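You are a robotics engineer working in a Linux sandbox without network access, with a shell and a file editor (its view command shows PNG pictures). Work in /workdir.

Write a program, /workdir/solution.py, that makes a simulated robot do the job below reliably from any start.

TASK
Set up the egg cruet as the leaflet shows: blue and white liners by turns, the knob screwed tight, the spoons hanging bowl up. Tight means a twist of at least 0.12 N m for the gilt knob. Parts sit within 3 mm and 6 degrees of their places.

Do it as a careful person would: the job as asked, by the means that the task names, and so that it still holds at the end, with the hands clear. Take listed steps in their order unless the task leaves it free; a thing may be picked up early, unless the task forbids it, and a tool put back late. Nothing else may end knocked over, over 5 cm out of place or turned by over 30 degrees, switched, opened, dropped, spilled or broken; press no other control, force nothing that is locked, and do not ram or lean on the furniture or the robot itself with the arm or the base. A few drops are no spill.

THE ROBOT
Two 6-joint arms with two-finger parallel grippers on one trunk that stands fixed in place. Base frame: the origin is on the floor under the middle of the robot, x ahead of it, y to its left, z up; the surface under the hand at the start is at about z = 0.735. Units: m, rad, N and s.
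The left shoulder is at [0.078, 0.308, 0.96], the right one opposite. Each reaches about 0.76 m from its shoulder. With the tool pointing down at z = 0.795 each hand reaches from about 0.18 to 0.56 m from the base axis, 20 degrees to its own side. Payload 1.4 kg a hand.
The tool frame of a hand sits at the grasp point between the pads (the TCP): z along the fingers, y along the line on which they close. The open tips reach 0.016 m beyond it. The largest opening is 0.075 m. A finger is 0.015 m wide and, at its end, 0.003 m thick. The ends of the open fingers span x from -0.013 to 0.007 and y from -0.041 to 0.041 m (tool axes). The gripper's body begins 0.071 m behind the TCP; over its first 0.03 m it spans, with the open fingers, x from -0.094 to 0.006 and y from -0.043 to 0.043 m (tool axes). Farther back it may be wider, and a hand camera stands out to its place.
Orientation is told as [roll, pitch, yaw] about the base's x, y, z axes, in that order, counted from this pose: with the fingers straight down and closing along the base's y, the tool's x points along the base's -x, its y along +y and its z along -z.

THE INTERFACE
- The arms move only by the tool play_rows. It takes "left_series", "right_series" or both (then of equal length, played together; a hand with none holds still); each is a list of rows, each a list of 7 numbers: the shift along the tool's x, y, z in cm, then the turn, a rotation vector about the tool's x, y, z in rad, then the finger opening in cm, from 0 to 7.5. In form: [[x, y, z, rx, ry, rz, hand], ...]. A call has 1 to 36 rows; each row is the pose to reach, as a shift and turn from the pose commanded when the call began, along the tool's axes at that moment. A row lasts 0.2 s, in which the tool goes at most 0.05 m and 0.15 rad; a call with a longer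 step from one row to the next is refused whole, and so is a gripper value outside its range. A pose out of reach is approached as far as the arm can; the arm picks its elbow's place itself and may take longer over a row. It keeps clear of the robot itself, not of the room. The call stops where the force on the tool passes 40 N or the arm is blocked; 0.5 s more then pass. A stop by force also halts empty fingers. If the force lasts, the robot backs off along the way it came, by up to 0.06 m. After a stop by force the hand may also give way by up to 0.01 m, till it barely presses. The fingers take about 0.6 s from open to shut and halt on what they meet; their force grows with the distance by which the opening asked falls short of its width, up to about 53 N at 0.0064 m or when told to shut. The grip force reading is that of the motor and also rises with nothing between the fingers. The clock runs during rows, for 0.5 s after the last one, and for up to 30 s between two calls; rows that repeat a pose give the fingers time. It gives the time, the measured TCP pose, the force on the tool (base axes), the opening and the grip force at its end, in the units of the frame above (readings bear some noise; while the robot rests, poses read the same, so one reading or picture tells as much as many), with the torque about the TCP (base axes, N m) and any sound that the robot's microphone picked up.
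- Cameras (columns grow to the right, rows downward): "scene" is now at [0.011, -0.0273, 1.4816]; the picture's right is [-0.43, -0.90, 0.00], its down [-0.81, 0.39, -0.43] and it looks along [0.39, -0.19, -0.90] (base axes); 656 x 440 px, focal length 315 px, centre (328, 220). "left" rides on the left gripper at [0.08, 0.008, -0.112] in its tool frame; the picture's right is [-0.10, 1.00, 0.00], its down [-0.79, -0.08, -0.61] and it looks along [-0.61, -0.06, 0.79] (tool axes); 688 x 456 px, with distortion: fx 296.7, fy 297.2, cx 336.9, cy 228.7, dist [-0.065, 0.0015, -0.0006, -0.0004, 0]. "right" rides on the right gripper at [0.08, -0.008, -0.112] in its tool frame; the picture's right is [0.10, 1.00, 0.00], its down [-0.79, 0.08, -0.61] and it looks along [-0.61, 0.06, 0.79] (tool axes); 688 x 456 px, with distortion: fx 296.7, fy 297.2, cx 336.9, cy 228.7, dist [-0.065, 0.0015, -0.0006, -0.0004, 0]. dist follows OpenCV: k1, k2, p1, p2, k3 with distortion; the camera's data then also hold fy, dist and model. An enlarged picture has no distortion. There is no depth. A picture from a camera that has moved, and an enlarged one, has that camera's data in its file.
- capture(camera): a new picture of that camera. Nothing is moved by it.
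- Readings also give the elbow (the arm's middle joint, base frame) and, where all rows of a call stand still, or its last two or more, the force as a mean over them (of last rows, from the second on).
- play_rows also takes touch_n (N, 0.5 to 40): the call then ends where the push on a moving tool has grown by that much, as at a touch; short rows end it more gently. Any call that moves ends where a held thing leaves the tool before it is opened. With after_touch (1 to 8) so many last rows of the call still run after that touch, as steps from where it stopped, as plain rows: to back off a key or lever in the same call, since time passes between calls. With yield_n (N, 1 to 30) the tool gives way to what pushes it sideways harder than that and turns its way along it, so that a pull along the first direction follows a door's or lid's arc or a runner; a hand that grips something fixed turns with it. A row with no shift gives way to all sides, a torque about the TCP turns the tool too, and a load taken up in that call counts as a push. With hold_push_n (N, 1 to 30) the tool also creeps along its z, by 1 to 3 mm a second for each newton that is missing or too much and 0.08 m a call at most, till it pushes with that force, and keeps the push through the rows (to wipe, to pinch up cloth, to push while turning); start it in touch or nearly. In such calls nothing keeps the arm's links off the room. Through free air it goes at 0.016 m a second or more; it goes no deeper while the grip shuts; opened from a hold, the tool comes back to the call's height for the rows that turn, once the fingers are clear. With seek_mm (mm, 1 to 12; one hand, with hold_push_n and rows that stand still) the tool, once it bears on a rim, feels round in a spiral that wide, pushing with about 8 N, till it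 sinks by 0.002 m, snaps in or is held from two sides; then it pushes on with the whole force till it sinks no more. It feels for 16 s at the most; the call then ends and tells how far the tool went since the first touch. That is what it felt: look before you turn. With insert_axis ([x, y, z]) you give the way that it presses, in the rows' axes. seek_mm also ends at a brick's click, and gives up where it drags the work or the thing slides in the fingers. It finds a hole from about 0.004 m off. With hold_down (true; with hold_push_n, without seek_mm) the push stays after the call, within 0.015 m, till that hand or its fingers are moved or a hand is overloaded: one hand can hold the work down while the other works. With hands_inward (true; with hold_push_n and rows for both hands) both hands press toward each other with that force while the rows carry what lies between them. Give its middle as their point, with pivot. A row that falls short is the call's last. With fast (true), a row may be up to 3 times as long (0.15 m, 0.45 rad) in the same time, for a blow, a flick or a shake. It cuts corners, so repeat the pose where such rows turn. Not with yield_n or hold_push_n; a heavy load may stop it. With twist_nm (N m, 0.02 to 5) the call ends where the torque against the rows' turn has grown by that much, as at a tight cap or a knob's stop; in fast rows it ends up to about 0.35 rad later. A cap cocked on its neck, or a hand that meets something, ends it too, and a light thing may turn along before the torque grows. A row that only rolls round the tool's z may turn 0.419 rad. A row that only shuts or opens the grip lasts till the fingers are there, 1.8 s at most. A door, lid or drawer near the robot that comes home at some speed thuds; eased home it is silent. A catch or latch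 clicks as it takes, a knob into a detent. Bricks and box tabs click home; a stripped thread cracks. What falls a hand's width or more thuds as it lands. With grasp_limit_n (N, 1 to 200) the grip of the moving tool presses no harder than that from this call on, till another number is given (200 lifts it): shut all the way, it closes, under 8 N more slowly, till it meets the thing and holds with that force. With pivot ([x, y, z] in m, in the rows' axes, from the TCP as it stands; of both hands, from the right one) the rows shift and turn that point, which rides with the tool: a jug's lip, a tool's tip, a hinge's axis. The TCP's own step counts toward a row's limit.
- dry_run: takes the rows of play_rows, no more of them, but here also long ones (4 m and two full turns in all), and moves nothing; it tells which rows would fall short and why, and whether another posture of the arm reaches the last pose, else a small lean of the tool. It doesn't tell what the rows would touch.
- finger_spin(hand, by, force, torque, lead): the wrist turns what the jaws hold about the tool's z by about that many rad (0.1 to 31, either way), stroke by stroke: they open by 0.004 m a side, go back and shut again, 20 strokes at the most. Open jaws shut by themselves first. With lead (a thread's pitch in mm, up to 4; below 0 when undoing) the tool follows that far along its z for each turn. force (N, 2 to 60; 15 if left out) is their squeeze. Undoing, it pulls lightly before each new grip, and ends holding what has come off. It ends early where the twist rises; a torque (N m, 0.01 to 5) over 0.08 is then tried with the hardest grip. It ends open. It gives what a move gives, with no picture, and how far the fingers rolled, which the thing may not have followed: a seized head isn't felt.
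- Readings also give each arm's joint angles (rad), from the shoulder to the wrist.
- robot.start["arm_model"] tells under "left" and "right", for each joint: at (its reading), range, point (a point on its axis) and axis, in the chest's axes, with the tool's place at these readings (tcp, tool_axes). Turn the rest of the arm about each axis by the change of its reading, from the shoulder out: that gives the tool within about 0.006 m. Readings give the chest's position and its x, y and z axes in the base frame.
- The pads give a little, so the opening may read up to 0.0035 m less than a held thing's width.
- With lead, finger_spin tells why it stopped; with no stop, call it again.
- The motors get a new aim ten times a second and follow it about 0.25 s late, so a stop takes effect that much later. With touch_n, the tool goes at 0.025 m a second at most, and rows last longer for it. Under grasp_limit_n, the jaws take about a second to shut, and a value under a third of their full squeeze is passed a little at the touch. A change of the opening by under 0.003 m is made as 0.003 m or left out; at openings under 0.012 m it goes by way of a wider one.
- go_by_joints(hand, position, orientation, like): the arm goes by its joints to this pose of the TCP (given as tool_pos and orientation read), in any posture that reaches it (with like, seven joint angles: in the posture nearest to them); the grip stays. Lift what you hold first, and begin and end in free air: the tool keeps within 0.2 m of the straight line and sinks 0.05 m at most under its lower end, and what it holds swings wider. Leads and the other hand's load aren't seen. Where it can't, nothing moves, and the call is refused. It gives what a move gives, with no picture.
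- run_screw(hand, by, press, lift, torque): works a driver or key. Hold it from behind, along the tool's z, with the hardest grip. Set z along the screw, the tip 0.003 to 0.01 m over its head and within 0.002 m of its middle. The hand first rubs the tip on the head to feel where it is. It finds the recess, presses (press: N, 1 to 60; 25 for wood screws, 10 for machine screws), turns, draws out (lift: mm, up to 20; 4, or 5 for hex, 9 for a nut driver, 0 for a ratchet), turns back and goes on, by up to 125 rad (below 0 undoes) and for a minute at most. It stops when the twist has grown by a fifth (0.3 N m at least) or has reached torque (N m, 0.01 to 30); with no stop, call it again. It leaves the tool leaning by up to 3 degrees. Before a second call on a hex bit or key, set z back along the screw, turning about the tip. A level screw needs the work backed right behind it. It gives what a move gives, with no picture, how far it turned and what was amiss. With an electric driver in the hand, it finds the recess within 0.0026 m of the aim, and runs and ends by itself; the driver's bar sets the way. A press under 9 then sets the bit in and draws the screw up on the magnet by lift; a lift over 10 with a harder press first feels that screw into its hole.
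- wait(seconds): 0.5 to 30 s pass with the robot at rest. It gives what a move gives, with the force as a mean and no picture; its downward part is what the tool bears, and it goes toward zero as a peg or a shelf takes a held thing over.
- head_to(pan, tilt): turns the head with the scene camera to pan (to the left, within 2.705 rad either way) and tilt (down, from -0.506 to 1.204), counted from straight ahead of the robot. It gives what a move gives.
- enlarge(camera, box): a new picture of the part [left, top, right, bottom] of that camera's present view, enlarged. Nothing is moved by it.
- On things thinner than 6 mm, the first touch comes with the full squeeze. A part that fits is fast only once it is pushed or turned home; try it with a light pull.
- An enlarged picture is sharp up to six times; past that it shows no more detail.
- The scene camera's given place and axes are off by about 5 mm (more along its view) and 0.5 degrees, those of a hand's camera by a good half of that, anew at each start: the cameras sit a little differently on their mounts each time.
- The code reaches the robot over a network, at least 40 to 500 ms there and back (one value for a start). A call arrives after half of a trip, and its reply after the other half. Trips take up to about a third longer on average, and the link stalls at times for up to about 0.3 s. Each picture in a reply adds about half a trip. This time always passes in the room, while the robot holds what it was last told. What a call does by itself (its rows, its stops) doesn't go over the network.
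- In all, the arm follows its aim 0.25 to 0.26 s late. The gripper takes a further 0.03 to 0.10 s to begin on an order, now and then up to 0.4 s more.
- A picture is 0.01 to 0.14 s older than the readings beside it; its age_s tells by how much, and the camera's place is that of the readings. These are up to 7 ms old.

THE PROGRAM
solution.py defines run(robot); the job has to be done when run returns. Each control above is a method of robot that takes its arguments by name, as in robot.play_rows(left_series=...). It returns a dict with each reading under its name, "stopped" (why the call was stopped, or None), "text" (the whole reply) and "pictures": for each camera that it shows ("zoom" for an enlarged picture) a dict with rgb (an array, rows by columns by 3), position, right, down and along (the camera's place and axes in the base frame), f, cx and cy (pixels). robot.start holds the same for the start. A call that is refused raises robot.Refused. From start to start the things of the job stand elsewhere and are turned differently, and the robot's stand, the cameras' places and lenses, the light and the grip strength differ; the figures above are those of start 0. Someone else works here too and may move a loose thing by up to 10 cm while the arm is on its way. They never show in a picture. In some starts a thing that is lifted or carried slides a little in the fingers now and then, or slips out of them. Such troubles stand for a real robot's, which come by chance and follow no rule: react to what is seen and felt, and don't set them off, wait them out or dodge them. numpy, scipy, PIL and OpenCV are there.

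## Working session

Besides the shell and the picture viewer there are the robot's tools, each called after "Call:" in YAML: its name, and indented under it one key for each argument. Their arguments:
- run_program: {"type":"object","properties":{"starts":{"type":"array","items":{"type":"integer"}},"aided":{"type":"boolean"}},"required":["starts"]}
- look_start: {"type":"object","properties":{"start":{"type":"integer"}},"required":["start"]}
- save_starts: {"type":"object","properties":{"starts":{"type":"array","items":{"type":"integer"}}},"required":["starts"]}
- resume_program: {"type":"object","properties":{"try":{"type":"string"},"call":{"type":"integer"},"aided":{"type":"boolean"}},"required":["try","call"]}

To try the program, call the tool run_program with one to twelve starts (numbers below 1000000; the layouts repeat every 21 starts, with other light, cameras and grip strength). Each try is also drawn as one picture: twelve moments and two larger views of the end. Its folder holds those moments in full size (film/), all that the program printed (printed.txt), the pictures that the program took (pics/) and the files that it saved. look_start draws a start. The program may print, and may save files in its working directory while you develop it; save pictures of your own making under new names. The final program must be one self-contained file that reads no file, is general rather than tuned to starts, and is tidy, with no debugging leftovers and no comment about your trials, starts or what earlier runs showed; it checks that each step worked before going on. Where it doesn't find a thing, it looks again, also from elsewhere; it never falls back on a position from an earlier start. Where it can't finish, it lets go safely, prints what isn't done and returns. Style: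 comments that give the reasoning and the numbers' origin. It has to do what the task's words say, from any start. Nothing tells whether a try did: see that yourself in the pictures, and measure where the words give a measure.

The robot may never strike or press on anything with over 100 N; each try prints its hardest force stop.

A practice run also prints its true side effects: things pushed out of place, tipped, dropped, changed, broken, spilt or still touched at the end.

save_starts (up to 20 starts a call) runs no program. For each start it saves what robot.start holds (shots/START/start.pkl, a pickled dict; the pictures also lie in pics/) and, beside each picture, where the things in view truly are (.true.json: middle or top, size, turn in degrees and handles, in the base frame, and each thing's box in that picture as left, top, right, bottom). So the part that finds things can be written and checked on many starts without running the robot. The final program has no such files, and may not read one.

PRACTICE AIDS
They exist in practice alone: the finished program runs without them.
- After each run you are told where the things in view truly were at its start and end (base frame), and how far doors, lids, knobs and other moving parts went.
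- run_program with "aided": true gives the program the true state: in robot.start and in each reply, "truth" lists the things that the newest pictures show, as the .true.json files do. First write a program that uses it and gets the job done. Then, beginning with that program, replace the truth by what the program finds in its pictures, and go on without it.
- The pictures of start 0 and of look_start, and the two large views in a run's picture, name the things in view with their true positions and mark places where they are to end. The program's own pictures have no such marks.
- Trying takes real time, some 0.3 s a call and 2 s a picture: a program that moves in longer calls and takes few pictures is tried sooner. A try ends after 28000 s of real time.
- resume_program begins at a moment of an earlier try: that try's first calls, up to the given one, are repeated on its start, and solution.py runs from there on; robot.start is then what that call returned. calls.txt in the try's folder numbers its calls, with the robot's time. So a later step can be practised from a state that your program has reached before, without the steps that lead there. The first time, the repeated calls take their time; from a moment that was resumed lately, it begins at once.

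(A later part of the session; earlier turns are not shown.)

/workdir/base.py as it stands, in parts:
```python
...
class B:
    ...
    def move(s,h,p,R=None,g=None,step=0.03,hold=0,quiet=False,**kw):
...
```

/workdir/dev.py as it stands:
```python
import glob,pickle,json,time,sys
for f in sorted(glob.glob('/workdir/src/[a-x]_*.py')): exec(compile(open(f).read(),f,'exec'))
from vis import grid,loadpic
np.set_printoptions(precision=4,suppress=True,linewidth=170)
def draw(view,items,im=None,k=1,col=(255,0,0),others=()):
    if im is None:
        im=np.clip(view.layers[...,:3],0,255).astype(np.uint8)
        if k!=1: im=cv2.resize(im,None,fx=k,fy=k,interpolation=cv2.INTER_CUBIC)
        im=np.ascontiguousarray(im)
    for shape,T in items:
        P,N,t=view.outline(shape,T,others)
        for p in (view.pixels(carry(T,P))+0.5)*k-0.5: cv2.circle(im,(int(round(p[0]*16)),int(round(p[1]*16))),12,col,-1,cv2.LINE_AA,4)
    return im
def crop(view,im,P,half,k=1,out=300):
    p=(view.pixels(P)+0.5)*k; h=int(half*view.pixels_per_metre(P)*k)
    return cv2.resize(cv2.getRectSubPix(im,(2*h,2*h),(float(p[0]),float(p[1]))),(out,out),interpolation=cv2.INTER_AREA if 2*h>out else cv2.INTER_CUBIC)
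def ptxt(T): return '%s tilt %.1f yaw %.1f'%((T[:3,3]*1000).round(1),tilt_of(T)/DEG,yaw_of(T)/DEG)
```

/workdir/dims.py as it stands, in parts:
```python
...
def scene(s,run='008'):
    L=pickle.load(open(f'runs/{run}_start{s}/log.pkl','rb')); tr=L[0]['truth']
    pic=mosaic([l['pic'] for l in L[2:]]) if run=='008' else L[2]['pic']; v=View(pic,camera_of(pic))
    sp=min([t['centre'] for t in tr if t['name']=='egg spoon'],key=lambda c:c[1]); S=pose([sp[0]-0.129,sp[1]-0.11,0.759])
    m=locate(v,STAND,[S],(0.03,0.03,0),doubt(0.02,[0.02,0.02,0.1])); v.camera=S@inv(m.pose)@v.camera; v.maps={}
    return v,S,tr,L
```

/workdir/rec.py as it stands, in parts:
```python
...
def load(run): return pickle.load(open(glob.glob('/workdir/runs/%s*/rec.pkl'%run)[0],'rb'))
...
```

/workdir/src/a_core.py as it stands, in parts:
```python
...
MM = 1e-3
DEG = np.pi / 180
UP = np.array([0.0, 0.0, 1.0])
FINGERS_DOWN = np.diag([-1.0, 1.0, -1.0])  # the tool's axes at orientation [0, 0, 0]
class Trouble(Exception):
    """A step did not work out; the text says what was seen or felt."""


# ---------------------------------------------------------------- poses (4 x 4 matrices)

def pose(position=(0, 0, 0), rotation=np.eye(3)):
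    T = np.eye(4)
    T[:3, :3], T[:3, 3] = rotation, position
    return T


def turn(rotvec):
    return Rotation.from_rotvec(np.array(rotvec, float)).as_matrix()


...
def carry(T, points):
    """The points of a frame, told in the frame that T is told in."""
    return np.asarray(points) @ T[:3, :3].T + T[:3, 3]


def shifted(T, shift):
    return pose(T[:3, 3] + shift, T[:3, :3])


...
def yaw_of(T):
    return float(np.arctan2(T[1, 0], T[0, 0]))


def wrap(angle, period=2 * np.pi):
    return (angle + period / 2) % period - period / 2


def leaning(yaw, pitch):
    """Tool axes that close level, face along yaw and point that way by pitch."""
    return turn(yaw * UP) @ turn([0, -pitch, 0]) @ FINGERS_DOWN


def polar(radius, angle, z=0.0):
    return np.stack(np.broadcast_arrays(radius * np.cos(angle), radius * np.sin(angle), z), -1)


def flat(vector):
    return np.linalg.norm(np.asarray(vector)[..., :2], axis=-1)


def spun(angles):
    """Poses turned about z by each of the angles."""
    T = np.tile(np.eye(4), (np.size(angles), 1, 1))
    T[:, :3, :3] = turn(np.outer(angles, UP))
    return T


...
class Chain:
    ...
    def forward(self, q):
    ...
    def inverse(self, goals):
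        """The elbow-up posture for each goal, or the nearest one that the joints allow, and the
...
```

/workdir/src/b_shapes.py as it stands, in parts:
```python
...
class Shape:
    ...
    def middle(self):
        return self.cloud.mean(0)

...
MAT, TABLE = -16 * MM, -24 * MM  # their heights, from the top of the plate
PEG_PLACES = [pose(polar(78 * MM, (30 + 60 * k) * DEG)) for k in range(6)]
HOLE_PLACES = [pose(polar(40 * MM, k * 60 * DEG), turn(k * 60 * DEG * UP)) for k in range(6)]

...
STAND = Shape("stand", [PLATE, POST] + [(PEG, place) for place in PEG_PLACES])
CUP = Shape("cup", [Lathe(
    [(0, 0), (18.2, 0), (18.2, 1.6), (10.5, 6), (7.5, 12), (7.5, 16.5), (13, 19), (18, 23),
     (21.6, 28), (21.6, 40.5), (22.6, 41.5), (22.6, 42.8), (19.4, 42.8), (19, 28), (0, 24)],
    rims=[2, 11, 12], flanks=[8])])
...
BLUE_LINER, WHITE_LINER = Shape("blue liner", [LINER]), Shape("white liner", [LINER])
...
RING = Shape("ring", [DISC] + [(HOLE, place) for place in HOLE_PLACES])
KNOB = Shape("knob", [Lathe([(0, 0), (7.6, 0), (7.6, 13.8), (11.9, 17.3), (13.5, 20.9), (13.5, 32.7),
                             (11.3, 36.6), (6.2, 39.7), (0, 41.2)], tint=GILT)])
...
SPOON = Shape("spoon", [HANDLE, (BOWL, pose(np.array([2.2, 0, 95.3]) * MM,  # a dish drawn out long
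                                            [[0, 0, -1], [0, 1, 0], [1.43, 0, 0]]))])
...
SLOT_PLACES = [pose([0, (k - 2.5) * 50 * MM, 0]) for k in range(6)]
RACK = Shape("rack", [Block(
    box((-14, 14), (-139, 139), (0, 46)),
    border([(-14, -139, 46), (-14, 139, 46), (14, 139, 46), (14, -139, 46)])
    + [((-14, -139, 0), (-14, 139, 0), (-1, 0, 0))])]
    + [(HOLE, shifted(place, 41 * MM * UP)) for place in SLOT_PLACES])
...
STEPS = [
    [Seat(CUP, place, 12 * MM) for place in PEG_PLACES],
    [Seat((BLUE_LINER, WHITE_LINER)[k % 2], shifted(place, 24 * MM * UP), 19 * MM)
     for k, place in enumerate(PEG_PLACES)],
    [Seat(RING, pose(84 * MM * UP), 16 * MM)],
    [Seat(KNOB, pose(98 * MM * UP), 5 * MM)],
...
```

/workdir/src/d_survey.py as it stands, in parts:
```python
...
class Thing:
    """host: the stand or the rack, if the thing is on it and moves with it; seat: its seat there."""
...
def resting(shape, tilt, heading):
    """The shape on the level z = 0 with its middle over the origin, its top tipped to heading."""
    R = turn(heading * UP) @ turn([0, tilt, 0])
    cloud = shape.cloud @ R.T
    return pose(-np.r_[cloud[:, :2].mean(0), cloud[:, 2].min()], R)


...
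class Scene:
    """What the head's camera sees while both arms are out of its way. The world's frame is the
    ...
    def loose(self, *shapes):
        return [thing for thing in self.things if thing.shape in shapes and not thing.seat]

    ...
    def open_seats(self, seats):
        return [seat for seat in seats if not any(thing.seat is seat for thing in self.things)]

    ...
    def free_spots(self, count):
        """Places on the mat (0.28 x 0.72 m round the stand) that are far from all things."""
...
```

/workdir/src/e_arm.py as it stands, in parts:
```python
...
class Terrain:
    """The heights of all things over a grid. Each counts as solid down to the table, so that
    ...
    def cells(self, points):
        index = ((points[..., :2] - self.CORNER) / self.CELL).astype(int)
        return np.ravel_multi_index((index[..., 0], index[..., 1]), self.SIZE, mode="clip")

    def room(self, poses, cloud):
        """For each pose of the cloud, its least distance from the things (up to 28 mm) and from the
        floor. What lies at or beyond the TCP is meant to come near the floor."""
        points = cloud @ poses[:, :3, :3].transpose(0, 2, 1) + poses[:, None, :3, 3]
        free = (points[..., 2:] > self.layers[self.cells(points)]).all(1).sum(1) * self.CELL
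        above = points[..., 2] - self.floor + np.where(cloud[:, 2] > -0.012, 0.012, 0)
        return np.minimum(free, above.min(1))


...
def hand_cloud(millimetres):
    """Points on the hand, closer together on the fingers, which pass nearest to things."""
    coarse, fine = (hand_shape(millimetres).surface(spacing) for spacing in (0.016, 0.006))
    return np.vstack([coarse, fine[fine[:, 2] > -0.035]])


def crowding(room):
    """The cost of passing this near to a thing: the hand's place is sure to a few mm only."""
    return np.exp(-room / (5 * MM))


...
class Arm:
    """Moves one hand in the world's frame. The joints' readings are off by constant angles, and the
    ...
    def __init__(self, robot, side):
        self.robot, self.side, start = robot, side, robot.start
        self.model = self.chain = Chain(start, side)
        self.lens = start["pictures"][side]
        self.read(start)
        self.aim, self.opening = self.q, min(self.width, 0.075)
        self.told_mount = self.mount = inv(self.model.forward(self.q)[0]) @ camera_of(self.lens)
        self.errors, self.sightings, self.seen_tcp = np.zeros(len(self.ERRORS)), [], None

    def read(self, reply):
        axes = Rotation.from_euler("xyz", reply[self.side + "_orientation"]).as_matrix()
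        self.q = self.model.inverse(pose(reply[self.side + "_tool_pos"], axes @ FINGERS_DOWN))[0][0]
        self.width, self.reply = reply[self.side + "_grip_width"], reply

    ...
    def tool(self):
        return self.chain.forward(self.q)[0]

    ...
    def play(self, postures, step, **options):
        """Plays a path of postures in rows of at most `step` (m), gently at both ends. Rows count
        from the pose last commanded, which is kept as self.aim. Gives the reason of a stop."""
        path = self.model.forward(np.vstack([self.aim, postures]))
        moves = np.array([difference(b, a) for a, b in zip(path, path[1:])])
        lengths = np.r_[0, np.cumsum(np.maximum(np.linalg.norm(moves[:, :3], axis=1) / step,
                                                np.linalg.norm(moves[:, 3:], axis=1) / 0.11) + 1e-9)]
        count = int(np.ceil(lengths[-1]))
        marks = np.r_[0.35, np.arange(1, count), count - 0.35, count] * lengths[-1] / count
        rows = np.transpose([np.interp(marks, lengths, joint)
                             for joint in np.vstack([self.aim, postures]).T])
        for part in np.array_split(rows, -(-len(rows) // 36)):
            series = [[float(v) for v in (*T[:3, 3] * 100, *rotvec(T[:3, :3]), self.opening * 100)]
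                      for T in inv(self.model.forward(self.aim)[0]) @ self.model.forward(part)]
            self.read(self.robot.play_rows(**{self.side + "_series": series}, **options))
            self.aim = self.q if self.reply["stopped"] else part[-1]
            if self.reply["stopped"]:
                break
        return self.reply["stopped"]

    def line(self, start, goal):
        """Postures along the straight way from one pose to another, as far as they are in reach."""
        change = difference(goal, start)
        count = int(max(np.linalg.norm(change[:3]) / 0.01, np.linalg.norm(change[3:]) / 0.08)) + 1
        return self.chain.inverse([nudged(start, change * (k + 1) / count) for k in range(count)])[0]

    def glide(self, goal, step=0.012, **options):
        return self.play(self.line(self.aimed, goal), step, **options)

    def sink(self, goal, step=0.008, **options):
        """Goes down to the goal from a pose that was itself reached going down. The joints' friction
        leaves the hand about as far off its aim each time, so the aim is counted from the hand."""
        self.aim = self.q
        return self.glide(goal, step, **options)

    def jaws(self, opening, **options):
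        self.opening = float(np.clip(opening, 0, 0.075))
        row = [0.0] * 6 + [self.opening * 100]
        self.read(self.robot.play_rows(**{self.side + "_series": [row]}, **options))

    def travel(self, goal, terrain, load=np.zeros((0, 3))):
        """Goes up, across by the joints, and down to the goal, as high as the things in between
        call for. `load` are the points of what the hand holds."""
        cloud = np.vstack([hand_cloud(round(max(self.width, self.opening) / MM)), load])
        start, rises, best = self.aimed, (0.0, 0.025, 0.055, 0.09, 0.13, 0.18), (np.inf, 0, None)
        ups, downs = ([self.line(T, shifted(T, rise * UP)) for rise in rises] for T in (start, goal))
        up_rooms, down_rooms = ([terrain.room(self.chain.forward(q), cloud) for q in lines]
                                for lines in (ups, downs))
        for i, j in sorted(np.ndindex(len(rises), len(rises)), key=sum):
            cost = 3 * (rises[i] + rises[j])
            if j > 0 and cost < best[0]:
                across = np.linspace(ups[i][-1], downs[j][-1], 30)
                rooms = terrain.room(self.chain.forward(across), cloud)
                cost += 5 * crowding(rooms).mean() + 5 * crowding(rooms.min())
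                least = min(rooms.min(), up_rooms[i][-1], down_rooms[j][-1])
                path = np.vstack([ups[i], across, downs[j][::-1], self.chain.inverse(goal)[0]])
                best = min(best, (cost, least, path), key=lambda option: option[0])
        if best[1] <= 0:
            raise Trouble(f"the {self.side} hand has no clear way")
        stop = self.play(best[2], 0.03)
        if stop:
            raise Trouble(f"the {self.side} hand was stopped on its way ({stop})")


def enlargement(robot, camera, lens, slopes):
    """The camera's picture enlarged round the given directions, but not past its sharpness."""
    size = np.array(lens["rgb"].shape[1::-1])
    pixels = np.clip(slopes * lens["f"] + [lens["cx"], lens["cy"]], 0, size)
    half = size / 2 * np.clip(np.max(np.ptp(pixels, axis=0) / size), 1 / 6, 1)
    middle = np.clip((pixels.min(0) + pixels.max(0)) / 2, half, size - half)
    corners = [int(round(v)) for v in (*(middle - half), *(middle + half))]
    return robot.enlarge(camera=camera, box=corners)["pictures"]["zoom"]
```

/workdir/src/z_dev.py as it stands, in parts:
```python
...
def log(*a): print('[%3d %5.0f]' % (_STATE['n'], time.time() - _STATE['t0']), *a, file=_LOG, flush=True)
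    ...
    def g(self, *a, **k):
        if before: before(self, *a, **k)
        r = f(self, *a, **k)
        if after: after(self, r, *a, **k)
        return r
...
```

View /workdir/pics/a.png

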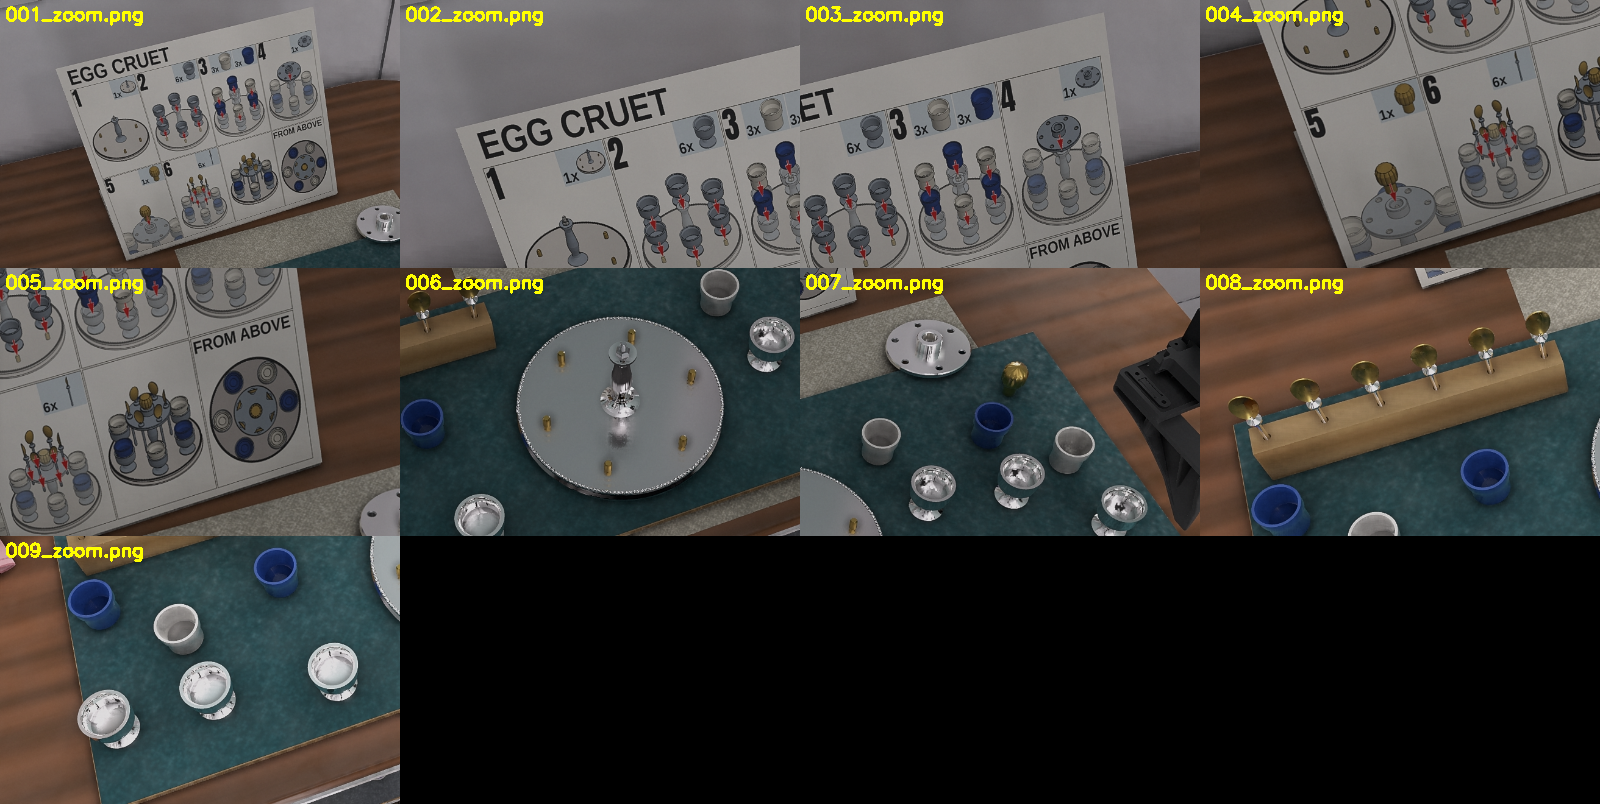

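```bash
cd /workdir && cp -r src /tmp/src_ctx3 && cat > src/f_plan.py <<'E'


# ---------------------------------------------------------------- choosing hand and grip

PAD = np.array([-1, 0, 10]) * MM  # the middle of the pads' last 12 mm, in the tool frame
TIP_CORNERS = np.array([[-5, 0, 16], [7, 0, 16]]) * MM
JAW_PLAY = 14 * MM  # the jaws come down this much wider than the thing
HOVER = 35 * MM  # from this high over a grip the camera sees the whole thing, and no finger is near it

# A grip closes across the thing's axis. It is pitched against that axis and turned about it.
PITCHES = np.arange(-180, 180, 5) * DEG
TURNS = spun(np.arange(24) * 15 * DEG)

# What each of the TURNS costs, with one row for each way in which the thing can sit in the jaws.
ROUND = np.zeros((1, 24))
SIXFOLD = np.where(np.arange(24) % 4 == np.arange(4)[:, None], 0, np.inf)
# A spoon's bowl is held by its edges (rows 0 and 2) or, more firmly, by its faces. Those turn into
# line with the pads from 30 degrees off. The leaflet shows all hollows facing outward.
OFF_LINE = np.abs(wrap(np.arange(24) - 6 * np.arange(4)[:, None], 24))
SPOON_TAKING = np.where(OFF_LINE <= [[0], [2], [0], [2]],
                        0.03 * OFF_LINE ** 2 + [[0.3], [0], [0.3], [0]], np.inf)
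SPOON_SETTING = np.where(OFF_LINE == 0, 0, 3.0)

# width: between the pads; height: of PAD on the axis; lowest: the tips stay above it; squeeze: in N
Handling = namedtuple("Handling", "width height lowest squeeze taking setting")
LINER_HANDLING = Handling(41.2 * MM, 30 * MM, 23 * MM, 20, ROUND, ROUND)
HANDLING = {
    CUP: Handling(45.2 * MM, 36 * MM, 0.0, 25, ROUND, ROUND),
    BLUE_LINER: LINER_HANDLING,
    WHITE_LINER: LINER_HANDLING,
    RING: Handling(28 * MM, 13 * MM, 8 * MM, 40, SIXFOLD, SIXFOLD),
    KNOB: Handling(27 * MM, 27 * MM, 0.0, 30, ROUND, ROUND),
    SPOON: Handling(22 * MM, 95 * MM, 0.0, 25, SPOON_TAKING, SPOON_SETTING),
}

# Where a part is or is to go: its pose, how far it rises to come clear, and the seat if it is one.
Place = namedtuple("Place", "pose entry seat")
Plan = namedtuple("Plan", "cost arm thing grip place")  # grip: the tool's pose in the thing's frame


def grip_at(shape, pitch):
    """The tool's pose on an upright thing, closing along its y and pitched about that line."""
    handling, R = HANDLING[shape], leaning(0, pitch)
    below = -((TIP_CORNERS - PAD) @ R[2]).min()
    return pose(max(handling.height, handling.lowest + below) * UP - R @ PAD, R)


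@cache
def all_grips(shape):
    """By pitch and turn."""
    return TURNS[None] @ np.array([grip_at(shape, pitch) for pitch in PITCHES])[:, None]


def pose_costs(arm, shape, tools, entry, terrain, margin=3 * MM):
    """How good each tool pose is to come down to from above `entry`: inf if it can't be done. Far
    from things and from the end of reach is good, and so are level jaws and a straight wrist."""
    costs = np.full(tools.shape[:-2], np.inf)
    fine = (np.abs(tools[..., 2, 1]) < 0.3) & (tools[..., 2, 2] < -0.35)
    if fine.any():
        raised = tools[fine]
        raised[:, 2, 3] += max(entry + 0.015, HOVER)
        (q, low), (_, high) = arm.chain.inverse(tools[fine]), arm.chain.inverse(raised)
        reserve = np.minimum(low, high)
        costs[fine] = (np.exp(-np.maximum(reserve, 0) / (8 * MM)) + 3 * raised[:, 2, 1] ** 2
                       + 0.6 * (1 + raised[:, 2, 2]) + 0.02 * q[:, 5] ** 2
                       + 0.05 * (q[:, 4] - np.pi / 2) ** 2 + np.where(reserve > margin, 0, np.inf))
    fine = np.isfinite(costs)
    if fine.any():
        room = terrain.room(tools[fine], hand_cloud(round((HANDLING[shape].width + JAW_PLAY) / MM)))
        costs[fine] += np.where(room > max(margin, 0), 3 * crowding(room), np.inf)
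    return costs


def grip_costs(arms, shape, place, terrain):
    """The cost of each grip on a thing at this place, by arm, pitch, (one spare axis) and turn."""
    tools = place.pose @ all_grips(shape)
    return np.array([pose_costs(arm, shape, tools, place.entry, terrain) for arm in arms])[:, :, None]


def move_costs(shape, starts, ends):
    """For each pair of places, given by their grip costs, the cost of the best grip for both."""
    starts, ends = ((np.array(costs) + extra).min(-1).reshape(len(costs), -1) for costs, extra
                    in ((starts, HANDLING[shape].taking), (ends, HANDLING[shape].setting)))
    return (starts[:, None] + ends).min(2)


def best_plan(arms, thing, start, end, place):
    handling = HANDLING[thing.shape]
    costs = start + handling.taking + (end + handling.setting).min(-1, keepdims=True)
    arm, pitch, _, turn_ = np.unravel_index(np.argmin(costs), costs.shape)
    return Plan(costs.min(), arms[arm], thing, all_grips(thing.shape)[pitch, turn_], place)


class Planner:
    """Finds the next move. Each move takes one part and sets it down, in one grip."""

    DETOUR = 2.0  # what a second move costs: as much as passing 2 mm from a thing

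    def __init__(self, scene, arms):
        self.scene, self.arms, self.random = scene, arms, np.random.default_rng(0)

    def terrain(self, *without):
        return Terrain([thing for thing in self.scene.things if thing not in without],
                       self.scene.middle[2])

    def terrain_at(self, place):
        """The fingers are meant to come close to what the part is set into or onto."""
        return self.terrain(*[thing for thing in self.scene.things
                              if place.seat and flat(thing.pose[:3, 3] - place.pose[:3, 3]) < 0.01])

    def place_of(self, thing):
        return Place(thing.pose, self.terrain(thing).depth(carry(thing.pose, thing.shape.cloud)), None)

    def spare_places(self, shape):
        """Ways to put the part down on the mat. The knob is too top-heavy to be stood up there."""
        upright = [] if shape in (KNOB, SPOON) else [resting(shape, 0, 0)]
        lying = [] if shape is RING else [resting(shape, np.pi / 2, k * np.pi / 4) for k in range(8)]
        return [Place(shifted(T, spot), 0.0, None)
                for spot in self.scene.free_spots(5) for T in upright + lying]

    def next_move(self, seats, whim):
        """Pairs the loose parts with the seats and gives the easiest pair. `whim` is how much
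        chance may weigh in, so that a move that has failed is not tried the same way for ever."""
        places = [Place(self.scene.stand.pose @ seat.place, seat.entry, seat) for seat in seats]
        plans, stuck = [], []
        for shape in dict.fromkeys(seat.shape for seat in seats):
            things, goals = self.scene.loose(shape), [p for p in places if p.seat.shape is shape]
            if not things:
                continue
            starts = [grip_costs(self.arms, shape, self.place_of(thing), self.terrain(thing))
                      + whim * sum(self.random.random(size) for size in
                                   ((len(self.arms), 1, 1, 1), (len(PITCHES), 1, 1), len(TURNS)))
                      for thing in things]
            ends = [grip_costs(self.arms, shape, goal, self.terrain_at(goal)) for goal in goals]
            costs = move_costs(shape, starts, ends)
            ways = [[flat(thing.middle - goal.pose[:3, 3]) ** 2 for goal in goals] for thing in things]
            for i, j in zip(*linear_sum_assignment(np.minimum(costs, 20) + ways)):
                plans.append(best_plan(self.arms, things[i], starts[i], ends[j], goals[j]))
                stuck.append((things[i], starts[i], ends))
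        if not plans:
            raise NotFound(f"no {seats[0].shape.name} is to be seen")
        best = min(plans, key=lambda plan: plan.cost)
        if best.cost > 2 * self.DETOUR + 2 * whim:
            best = min([best] + [self.detour(*case) for case in stuck], key=lambda plan: plan.cost)
        if not np.isfinite(best.cost):
            raise Trouble(f"no hand can bring the {best.thing.shape.name} to its place")
        return best

    def detour(self, thing, start, ends):
        """The first move of the best way by up to three stops on the mat, where the part can be
        taken anew: from another side or by the other hand."""
        shape, places, terrain = thing.shape, self.spare_places(thing.shape), self.terrain(thing)
        stops = [grip_costs(self.arms, shape, place, terrain) for place in places]
        between, rest = move_costs(shape, stops, stops), move_costs(shape, stops, ends).min(1)
        for _ in range(2):
            rest = np.minimum(rest, (between + rest).min(1) + self.DETOUR)
        costs = move_costs(shape, [start], stops)[0] + rest + self.DETOUR
        k = np.argmin(costs)
        return best_plan(self.arms, thing, start, stops[k], places[k])._replace(cost=costs[k])
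E
python - <<'E'
import re
p='/workdir/src/a_core.py'; s=open(p).read()
s=s.replace('''    """A step did not work out; the text says what was seen or felt."""
''','''    """A step did not work out; the text says what was seen or felt."""


class NotFound(Trouble):
    """A part that is needed has not been seen anywhere."""
''')
open(p,'w').write(s)
p='/workdir/src/e_arm.py'; s=open(p).read()
s=s.replace('''    def room(self, poses, cloud):''','''    def depth(self, points):
        """How far the points have to rise to be clear of all things."""
        return max(0.0, float(np.max(self.layers[self.cells(points), 0] - points[:, 2])))

    def room(self, poses, cloud):''')
old=s[s.index('    def travel(self, goal'):s.index('def enlargement(')]
new='''    def lower(self, goal, step=0.004):
        """Sinks to the goal or till something bears; gives the height that is left. A change in the
        joints' friction can feel like a touch, so a stop counts only if the next try gains nothing."""
        for _ in range(5):
            before = self.tool[2, 3]
            self.sink(goal, step, touch_n=8)
            if self.tool[2, 3] < goal[2, 3] + 2.5 * MM or self.tool[2, 3] > before - 1.0 * MM:
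                break
        return self.tool[2, 3] - goal[2, 3]

    def rise(self, height, step=0.008):
        """Goes straight up. The hand may hang a cm below its aim, which is made up for."""
        goal = shifted(self.tool, height * UP)
        self.glide(shifted(self.aimed, height * UP), step)
        if self.tool[2, 3] < goal[2, 3] - 5 * MM:
            self.glide(shifted(self.aimed, (goal[2, 3] - self.tool[2, 3]) * UP), step)

    def travel(self, goal, terrain):
        """Goes up, across by the joints, and down to the goal, as high as the things in between
        call for."""
        cloud = hand_cloud(round(max(self.width, self.opening) / MM))
        if self.load:
            cloud = np.vstack([cloud, carry(self.load.pose, self.load.shape.cloud[::15])])

        def column(T, rise):  # near the end of reach it bends, and may then come near to things
            postures = self.line(T, shifted(T, rise * UP))
            poses = self.chain.forward(postures)
            bent = flat(poses[:, :3, 3] - T[:3, 3]) > 3 * MM
            return rise, postures, terrain.room(poses, cloud)[bent].min(initial=1)

        ups, downs = ([column(T, rise) for rise in (0.0, 0.025, 0.055, 0.09, 0.13, 0.18)]
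                      for T in (self.aimed, goal))
        lowest, path = np.inf, None
        for (rise, up, up_room), (fall, down, down_room) in product(ups, downs[1:]):
            cost = 3 * (rise + fall)
            if cost < lowest:
                across = np.linspace(up[-1], down[-1], 30)
                rooms = terrain.room(self.chain.forward(across), cloud)
                least = min(rooms.min(), up_room, down_room)
                cost += 5 * crowding(rooms).mean() + 5 * crowding(least)
                if cost < lowest and least > 0:
                    lowest, path = cost, np.vstack([up, across, down[::-1], self.chain.inverse(goal)[0]])
        if path is None:
            raise Trouble(f"the {self.side} hand has no clear way")
        stop = self.play(path, 0.03)
        if stop:
            raise Trouble(f"the {self.side} hand was stopped on its way ({stop})")


'''
s=s.replace(old,new)
s=s.replace('''        self.errors, self.sightings, self.seen_tcp = np.zeros(len(self.ERRORS)), [], None
''','''        self.errors, self.sightings, self.seen_tcp = np.zeros(len(self.ERRORS)), [], None
''')
s=s.replace('''        self.lens = start["pictures"][side]
        self.read(start)''','''        self.lens = start["pictures"][side]
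        self.load = None  # the thing in the fingers, with its pose in the tool frame
        self.read(start)''')
s=s.replace('''            self.aim = self.q if self.reply["stopped"] else part[-1]
            if self.reply["stopped"]:
                break
''','''            self.aim = self.q if self.reply["stopped"] else part[-1]
            if self.load and self.width < 0.4 * self.load_width:
                name, self.load = self.load.shape.name, None
                raise Trouble(f"the {name} has slipped out of the fingers")
            if self.reply["stopped"]:
                break
''')
s=s.replace('''        self.load = None  # the thing in the fingers, with its pose in the tool frame
''','''        self.load, self.load_width = None, 0.0  # the thing in the fingers, posed in the tool frame
''')
open(p,'w').write(s)
E
cat > feas.py <<'E'
from dev import *
class R: pass
def layout(s):
    tr=json.load(open(glob.glob(f'shots/{s}/pics/*scene.true.json')[0]))['things']
    for f in glob.glob(f'shots/{s}/pics/*.true.json'):
        for t in json.load(open(f))['things']:
            if not any(np.allclose(t['centre'],u['centre']) for u in tr): tr.append(t)
    try: tr=pickle.load(open(f'runs/008_start{s}/log.pkl','rb'))[0]['truth']
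    except: pass
    sp=min([t['centre'] for t in tr if t['name']=='egg spoon'],key=lambda c:c[1]); S=pose([sp[0]-0.129,sp[1]-0.11,0.759])
    r=R(); r.start=pickle.load(open(f'shots/{s}/start.pkl','rb'))
    sc=Scene(r); sc.stand=Thing(STAND,S); sc.rack=Thing(RACK,pose([sp[0],sp[1]+0.125,0.743])); sc.middle=S[:3,3]+MAT*UP
    sc.things+=[sc.stand,sc.rack]+[Thing(SPOON,sc.rack.pose@p,sc.rack) for p in SLOT_PLACES]
    for t in tr:
        sh={'silver':CUP,'blue':BLUE_LINER,'white':WHITE_LINER,'spoon':RING}.get(t['name'].split()[0])
        if sh: sc.things.append(Thing(sh,pose([*t['centre'][:2],t['foot_top_z'][0]+(0.005 if t['tilt'] else 0)],turn((t['yaw']+30)*DEG*UP))))
    return sc,[Arm(r,'left'),Arm(r,'right')]
def desc(p):
    turn_=yaw_of(p.grip@pose(rotation=FINGERS_DOWN))/DEG
    return '%s%+.0f%s/%.1f%s'%(p.arm.side[0],np.arctan2(p.grip[2,0]*-1,-p.grip[2,2])/DEG,'y%.0f'%turn_ if p.thing.shape is SPOON else '',p.cost,'' if p.place.seat else '*')
def seat_all(sc,steps):
    for seats in steps:
        for seat in seats:
            l=sc.loose(seat.shape)
            if l: sc.things.remove(l[0])
            sc.things.append(Thing(seat.shape,sc.stand.pose@seat.place,sc.stand,seat))
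if __name__=='__main__':
  for s in map(int,sys.argv[2:]):
    t0=time.time(); sc,arms=layout(s); P=Planner(sc,arms); out=[]
    for k,seats in enumerate(STEPS):
        if str(k) not in sys.argv[1]: seat_all(sc,[seats]); continue
        out.append('|')
        while sc.open_seats(seats):
            try: p=P.next_move(sc.open_seats(seats),0)
            except Trouble as e: out.append(str(e)); break
            out.append(desc(p)); p.thing.pose=p.place.pose; p.thing.seat=p.place.seat; p.thing.host=sc.stand if p.place.seat else None
    print(s,sc.stand.pose[:2,3].round(2),' '.join(out),'%.0fs'%(time.time()-t0),flush=True)
E
mv src/g_job.py /tmp/g_job_old.py
(python feas.py 4 0 1 2 3 4 5 6 7 8 9 > /tmp/f1.txt 2>&1 &  python feas.py 4 10 11 12 13 14 15 16 17 18 19 > /tmp/f2.txt 2>&1; wait); cat /tmp/f1.txt /tmp/f2.txt
```

```text
0 [ 0.37 -0.2 ] | r+15y0/0.8 r+20y0/1.1 r+30y75/3.6 r+35y75/4.8 r+45y75/4.8 l+45y-90/4.8 18s
1 [ 0.42 -0.  ] | l+25y0/1.2 l+25y-75/3.6 l-15y-105/3.6 l+25y-75/4.6 l+25y75/4.6 l-35y90/4.8 12s
2 [ 0.42 -0.15] | r+35y0/1.6 r+30y0/1.7 r+40y60/3.9 r+50y60/4.0 r+60y60/4.7 l-35y105/4.7 17s
3 [ 0.37 -0.05] | l+25y0/1.1 r+35y0/1.6 l-10y-90/3.8 l-35y105/4.3 r+50y90/4.5 l+25y-90/4.6 20s
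4 [ 0.42 -0.2 ] | r+30y0/1.5 r+35y0/1.6 l+45y-75/3.9 r+45y60/3.9 r+25y0/4.8 r+50y60/5.0 19s
5 [ 0.42 -0.15] | r+35y0/1.6 r+30y0/1.7 r+40y60/3.9 r+50y60/4.0 r+60y60/4.7 l-35y105/4.7 21s
6 [ 0.37 -0.05] | l+25y0/1.1 r+35y0/1.6 l-10y-90/3.8 l-35y105/4.3 r+50y90/4.6 l+25y-90/4.6 23s
7 [ 0.42 -0.15] | r+35y0/1.6 r+30y0/1.7 r+40y60/3.9 r+50y60/4.0 r+60y60/4.7 l-35y105/4.7 22s
8 [ 0.37 -0.05] | l+25y0/1.1 r+35y0/1.6 l-10y-90/3.8 l-35y105/4.3 r+50y90/4.6 l+25y-90/4.6 23s
9 [ 0.37 -0.05] | l+25y0/1.1 r+35y0/1.6 l-10y-90/3.8 l-35y105/4.3 r+50y90/4.6 l+25y-90/4.6 23s
10 [ 0.42 -0.05] | l+35y0/1.4 r+45y0/2.4 l+25y-75/3.6 l+25y-75/4.7 r+60y0/4.9 no hand can bring the spoon to its place 17s
11 [ 0.42 -0.1 ] | l+40y0/1.8 r+35y0/2.1 r+50y0/4.3 l-35y105/4.4 l-40y105/4.4 no hand can bring the spoon to its place 17s
12 [ 0.32 -0.15] | r+15y0/0.8 r+20y0/1.0 l+45y0/2.5 r-35y-75/4.3 l+30y-90/4.6 l+30y-90/4.6 21s
13 [ 0.42 -0.05] | l+35y0/1.4 r+45y0/2.4 l+25y-75/3.6 l+25y-75/4.7 r+60y0/4.9 no hand can bring the spoon to its place 19s
14 [ 0.47 -0.1 ] | l+45y0/2.4 r+45y0/2.5 l+40y-60/3.8 r+55y0/4.8 l+40y-60/4.9 no hand can bring the spoon to its place 22s
15 [ 0.42 -0.05] | l+35y0/1.4 r+45y0/2.4 l+25y-75/3.6 l+25y-75/4.7 r+60y0/4.9 no hand can bring the spoon to its place 21s
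16 [ 0.42 -0.15] | r+35y0/1.6 r+30y0/1.7 r+40y60/3.9 r+50y60/4.0 r+60y60/4.7 l-35y105/4.7 22s
17 [ 0.37 -0.  ] | l+15y0/0.9 l+20y0/1.1 l+5y0/2.5 l+35y-90/3.7 l+10y90/4.4 l+20y-75/4.5 19s
18 [ 0.37 -0.  ] | l+15y0/0.9 l+20y0/1.1 l+5y0/2.5 l+35y-90/3.7 l+10y90/4.4 l+20y-75/4.5 18s
19 [ 0.42 -0.  ] | l+25y0/1.2 l+25y-75/3.6 l-15y-105/3.6 l+25y-75/4.6 l+25y75/4.6 l-35y90/4.8 21s
```

```bash
cd /workdir && python - <<'E'
import cv2,numpy as np
a=cv2.imread('runs/003_start4/pics/005_zoom.png'); print(a.shape)
b=a[90:380,0:520]
b=cv2.resize(b,None,fx=3,fy=3,interpolation=cv2.INTER_CUBIC)
b=np.clip(b*1.6,0,255).astype(np.uint8)
cv2.imwrite('pics/a.png',b)
E
```

```text
(440, 656, 3)
```

View /workdir/pics/a.png

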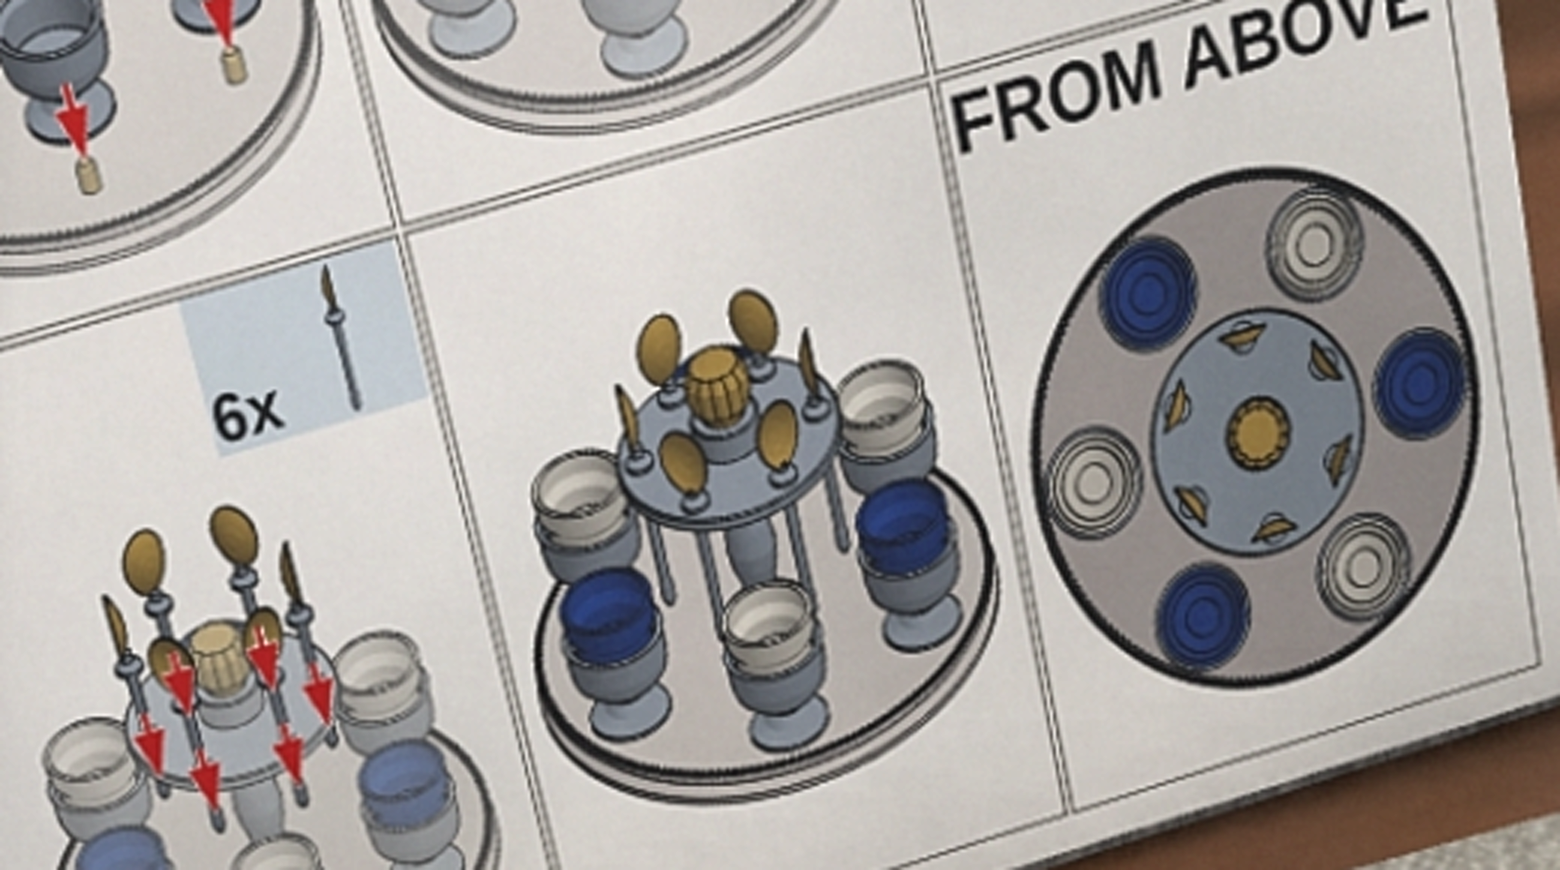

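```bash
cd /workdir && python - <<'E'
p='/workdir/src/b_shapes.py'; s=open(p).read()
s=s.replace("HOLE_PLACES = [pose(polar(40 * MM, k * 60 * DEG), turn(k * 60 * DEG * UP)) for k in range(6)]",
"HOLE_PLACES = list(spun(np.arange(6) * 60 * DEG) @ pose([-40 * MM, 0, 0]))  # x points inward")
open(p,'w').write(s)
p='/workdir/src/f_plan.py'; s=open(p).read()
s=s.replace('''# width: between the pads; height: of PAD on the axis; lowest: the tips stay above it; squeeze: in N
Handling = namedtuple("Handling", "width height lowest squeeze taking setting")
LINER_HANDLING = Handling(41.2 * MM, 30 * MM, 23 * MM, 20, ROUND, ROUND)
HANDLING = {
    CUP: Handling(45.2 * MM, 36 * MM, 0.0, 25, ROUND, ROUND),
    BLUE_LINER: LINER_HANDLING,
    WHITE_LINER: LINER_HANDLING,
    RING: Handling(28 * MM, 13 * MM, 8 * MM, 40, SIXFOLD, SIXFOLD),
    KNOB: Handling(27 * MM, 27 * MM, 0.0, 30, ROUND, ROUND),
    SPOON: Handling(22 * MM, 95 * MM, 0.0, 25, SPOON_TAKING, SPOON_SETTING),
}
''','''# widths: between the pads, for each row; height: of PAD on the axis; lowest: the tips stay above it;
# squeeze: in N
Handling = namedtuple("Handling", "widths height lowest squeeze taking setting")
LINER_HANDLING = Handling([41.2 * MM], 30 * MM, 23 * MM, 20, ROUND, ROUND)
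HANDLING = {
    CUP: Handling([45.2 * MM], 36 * MM, 0.0, 25, ROUND, ROUND),
    BLUE_LINER: LINER_HANDLING,
    WHITE_LINER: LINER_HANDLING,
    RING: Handling([28 * MM] * 4, 13 * MM, 8 * MM, 40, SIXFOLD, SIXFOLD),
    KNOB: Handling([27 * MM], 27 * MM, 0.0, 30, ROUND, ROUND),
    SPOON: Handling([22 * MM, 4.5 * MM] * 2, 95 * MM, 0.0, 25, SPOON_TAKING, SPOON_SETTING),
}
''')
s=s.replace("def pose_costs(arm, shape, tools, entry, terrain, margin=3 * MM):","def pose_costs(arm, width, tools, entry, terrain, margin=3 * MM):")
s=s.replace("hand_cloud(round((HANDLING[shape].width + JAW_PLAY) / MM))","hand_cloud(round((width + JAW_PLAY) / MM))")
s=s.replace('''    """The cost of each grip on a thing at this place, by arm, pitch, (one spare axis) and turn."""
    tools = place.pose @ all_grips(shape)
    return np.array([pose_costs(arm, shape, tools, place.entry, terrain) for arm in arms])[:, :, None]
''','''    """The cost of each grip on a thing at this place, by arm, pitch, row and turn."""
    tools, widths = place.pose @ all_grips(shape), HANDLING[shape].widths
    costs = {width: [pose_costs(arm, width, tools, place.entry, terrain) for arm in arms]
             for width in set(widths)}
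    return np.stack([costs[width] for width in widths], 2)
''')
open(p,'w').write(s)
E
sed -i 's/if not any(np.allclose/if not any(np.allclose/' feas.py
(python feas.py 4 0 1 2 3 4  > /tmp/f1.txt 2>&1 &  python feas.py 4 10 11 12 14 17 > /tmp/f2.txt 2>&1; wait); cat /tmp/f1.txt /tmp/f2.txt
```

```text
0 [ 0.37 -0.2 ] | l+45y-90/1.1 r-5y-90/1.2 r+30y75/1.4 r+35y75/1.3 r+50y0/1.7 r+20y0/1.9 21s
1 [ 0.42 -0.  ] | l+20y0/1.0 l+45y-60/1.1 l+20y-75/1.3 l+45y60/1.2 l+25y75/1.2 l+25y-75/4.2 19s
2 [ 0.42 -0.15] | l+35y0/1.1 l+45y-60/1.2 l+40y-60/1.4 l+55y60/1.6 l+40y60/1.4 r-30y-90/4.0 15s
3 [ 0.37 -0.05] | l+20y0/0.9 l+15y90/1.1 l+25y-90/1.1 l+20y-90/1.1 l+30y75/1.2 r+35y0/2.0 17s
4 [ 0.42 -0.2 ] | r+30y0/1.1 l+40y0/1.2 r+30y75/1.3 r+50y0/1.9 r+40y75/3.9 no hand can bring the spoon to its place 17s
10 [ 0.42 -0.05] | l+20y0/1.0 l+45y-60/1.1 l+45y60/1.2 l+30y-75/1.3 l+25y60/1.2 r+45y75/4.2 23s
11 [ 0.42 -0.1 ] | l+25y0/1.0 l+50y60/1.3 l+30y60/1.3 l+35y-75/1.2 l+40y-75/1.3 r-35y-90/4.0 19s
12 [ 0.32 -0.15] | l+20y0/1.0 r+30y0/1.1 r+5y-75/1.1 r+20y75/1.1 l+30y-90/1.1 l+35y60/1.4 18s
14 [ 0.47 -0.1 ] | l+35y0/1.1 r+55y0/1.5 l+60y60/1.7 l+50y0/1.9 l+55y-75/4.0 r+45y0/4.9 17s
17 [ 0.37 -0.  ] | l+20y0/0.9 l+15y90/1.1 l-35y105/1.1 l+25y-90/1.1 l+15y-75/1.1 l+20y75/1.1 16s
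```

```bash
cd /workdir && cat > t4.py <<'E'
from feas import *
np.set_printoptions(precision=1)
for s in map(int,sys.argv[1:]):
    sc,arms=layout(s); P=Planner(sc,arms); seat_all(sc,STEPS[:4])
    things=sc.loose(SPOON)
    starts=[grip_costs(arms,SPOON,P.place_of(t),P.terrain(t)) for t in things]
    goals=[Place(sc.stand.pose@q.place,q.entry,q) for q in STEPS[4]]
    e0=[grip_costs(arms,SPOON,g,P.terrain()) for g in goals]
    full=[Thing(SPOON,g.pose) for g in goals]; sc.things+=full
    e1=[grip_costs(arms,SPOON,g,P.terrain(f)) for g,f in zip(goals,full)]
    print(s,sc.stand.pose[:2,3]); print(np.c_[move_costs(SPOON,starts,e0),np.zeros(6),move_costs(SPOON,starts,e1)])
E
(python t4.py 4 14 > /tmp/f1.txt 2>&1 &  python t4.py 2 10 > /tmp/f2.txt 2>&1; wait); cat /tmp/f1.txt /tmp/f2.txt
```

```text
4 [ 0.4 -0.2]
[[1.  1.  3.9 4.1 1.3 1.1 0.  1.3 1.7 3.9 4.3 1.3 1.3]
 [1.1 1.1 4.2 4.4 1.6 1.2 0.  1.6 1.7 4.2 4.6 1.6 1.6]
 [1.2 1.2 4.2 4.6 1.8 1.2 0.  1.8 1.8 4.2 4.8 1.8 1.8]
 [1.3 1.3 4.5 5.1 2.1 1.2 0.  1.9 2.  4.5 5.1 2.1 1.8]
 [1.5 1.6 4.9 5.4 2.6 1.2 0.  2.1 2.2 5.1 6.1 4.7 1.8]
 [1.2 1.3 5.7 4.5 2.7 1.2 0.  2.  2.7 inf inf 3.9 1.8]]
14 [ 0.5 -0.1]
[[1.3 1.4 4.4 5.4 4.7 1.3 0.  2.  1.7 5.1 5.4 5.1 1.9]
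 [1.3 1.5 4.5 6.3 4.4 1.2 0.  1.9 1.8 5.2 6.3 4.9 1.8]
 [1.3 1.7 4.8 6.3 4.4 1.1 0.  1.9 2.1 5.4 6.3 4.8 1.7]
 [1.3 1.9 5.4 5.9 4.4 1.1 0.  1.9 2.1 5.4 5.9 4.8 1.7]
 [1.3 2.  5.4 6.  4.4 1.1 0.  1.9 2.1 5.4 6.  4.8 1.7]
 [1.2 1.2 5.4 4.5 2.4 1.1 0.  1.5 1.5 5.4 5.  2.4 1.7]]
2 [ 0.4 -0.2]
[[1.1 1.1 4.  4.3 1.2 1.2 0.  1.5 1.6 4.  4.5 1.5 1.5]
 [1.2 1.2 4.2 4.6 2.  1.1 0.  1.8 1.6 4.7 5.2 2.3 1.8]
 [1.3 1.3 4.4 4.8 2.1 1.1 0.  1.9 1.7 4.5 5.1 2.1 1.7]
 [1.4 1.5 4.6 5.2 2.6 1.1 0.  1.7 1.9 5.  5.5 4.3 1.7]
 [1.4 1.6 5.1 3.2 2.3 1.1 0.  1.7 2.3 5.4 5.5 2.3 1.7]
 [1.1 1.1 5.4 3.  1.9 1.1 0.  1.3 1.9 5.4 4.9 1.9 1.7]]
10 [ 0.4 -0.1]
[[1.1 1.3 4.2 4.5 1.8 1.  0.  1.5 1.5 4.2 5.  4.2 1.7]
 [1.  1.4 4.4 4.5 2.5 1.  0.  1.4 1.4 5.  5.  4.1 1.6]
 [1.  1.4 4.4 2.4 2.2 1.  0.  1.3 1.4 4.9 2.4 2.2 1.6]
 [1.  1.4 4.4 2.1 1.5 0.9 0.  1.3 1.4 4.9 2.1 1.5 1.6]
 [1.  1.4 4.4 2.  1.4 0.9 0.  1.3 1.4 5.  2.  1.4 1.6]
 [1.  1.1 4.4 2.  1.3 0.9 0.  1.3 1.3 4.8 2.  1.3 1.6]]
```

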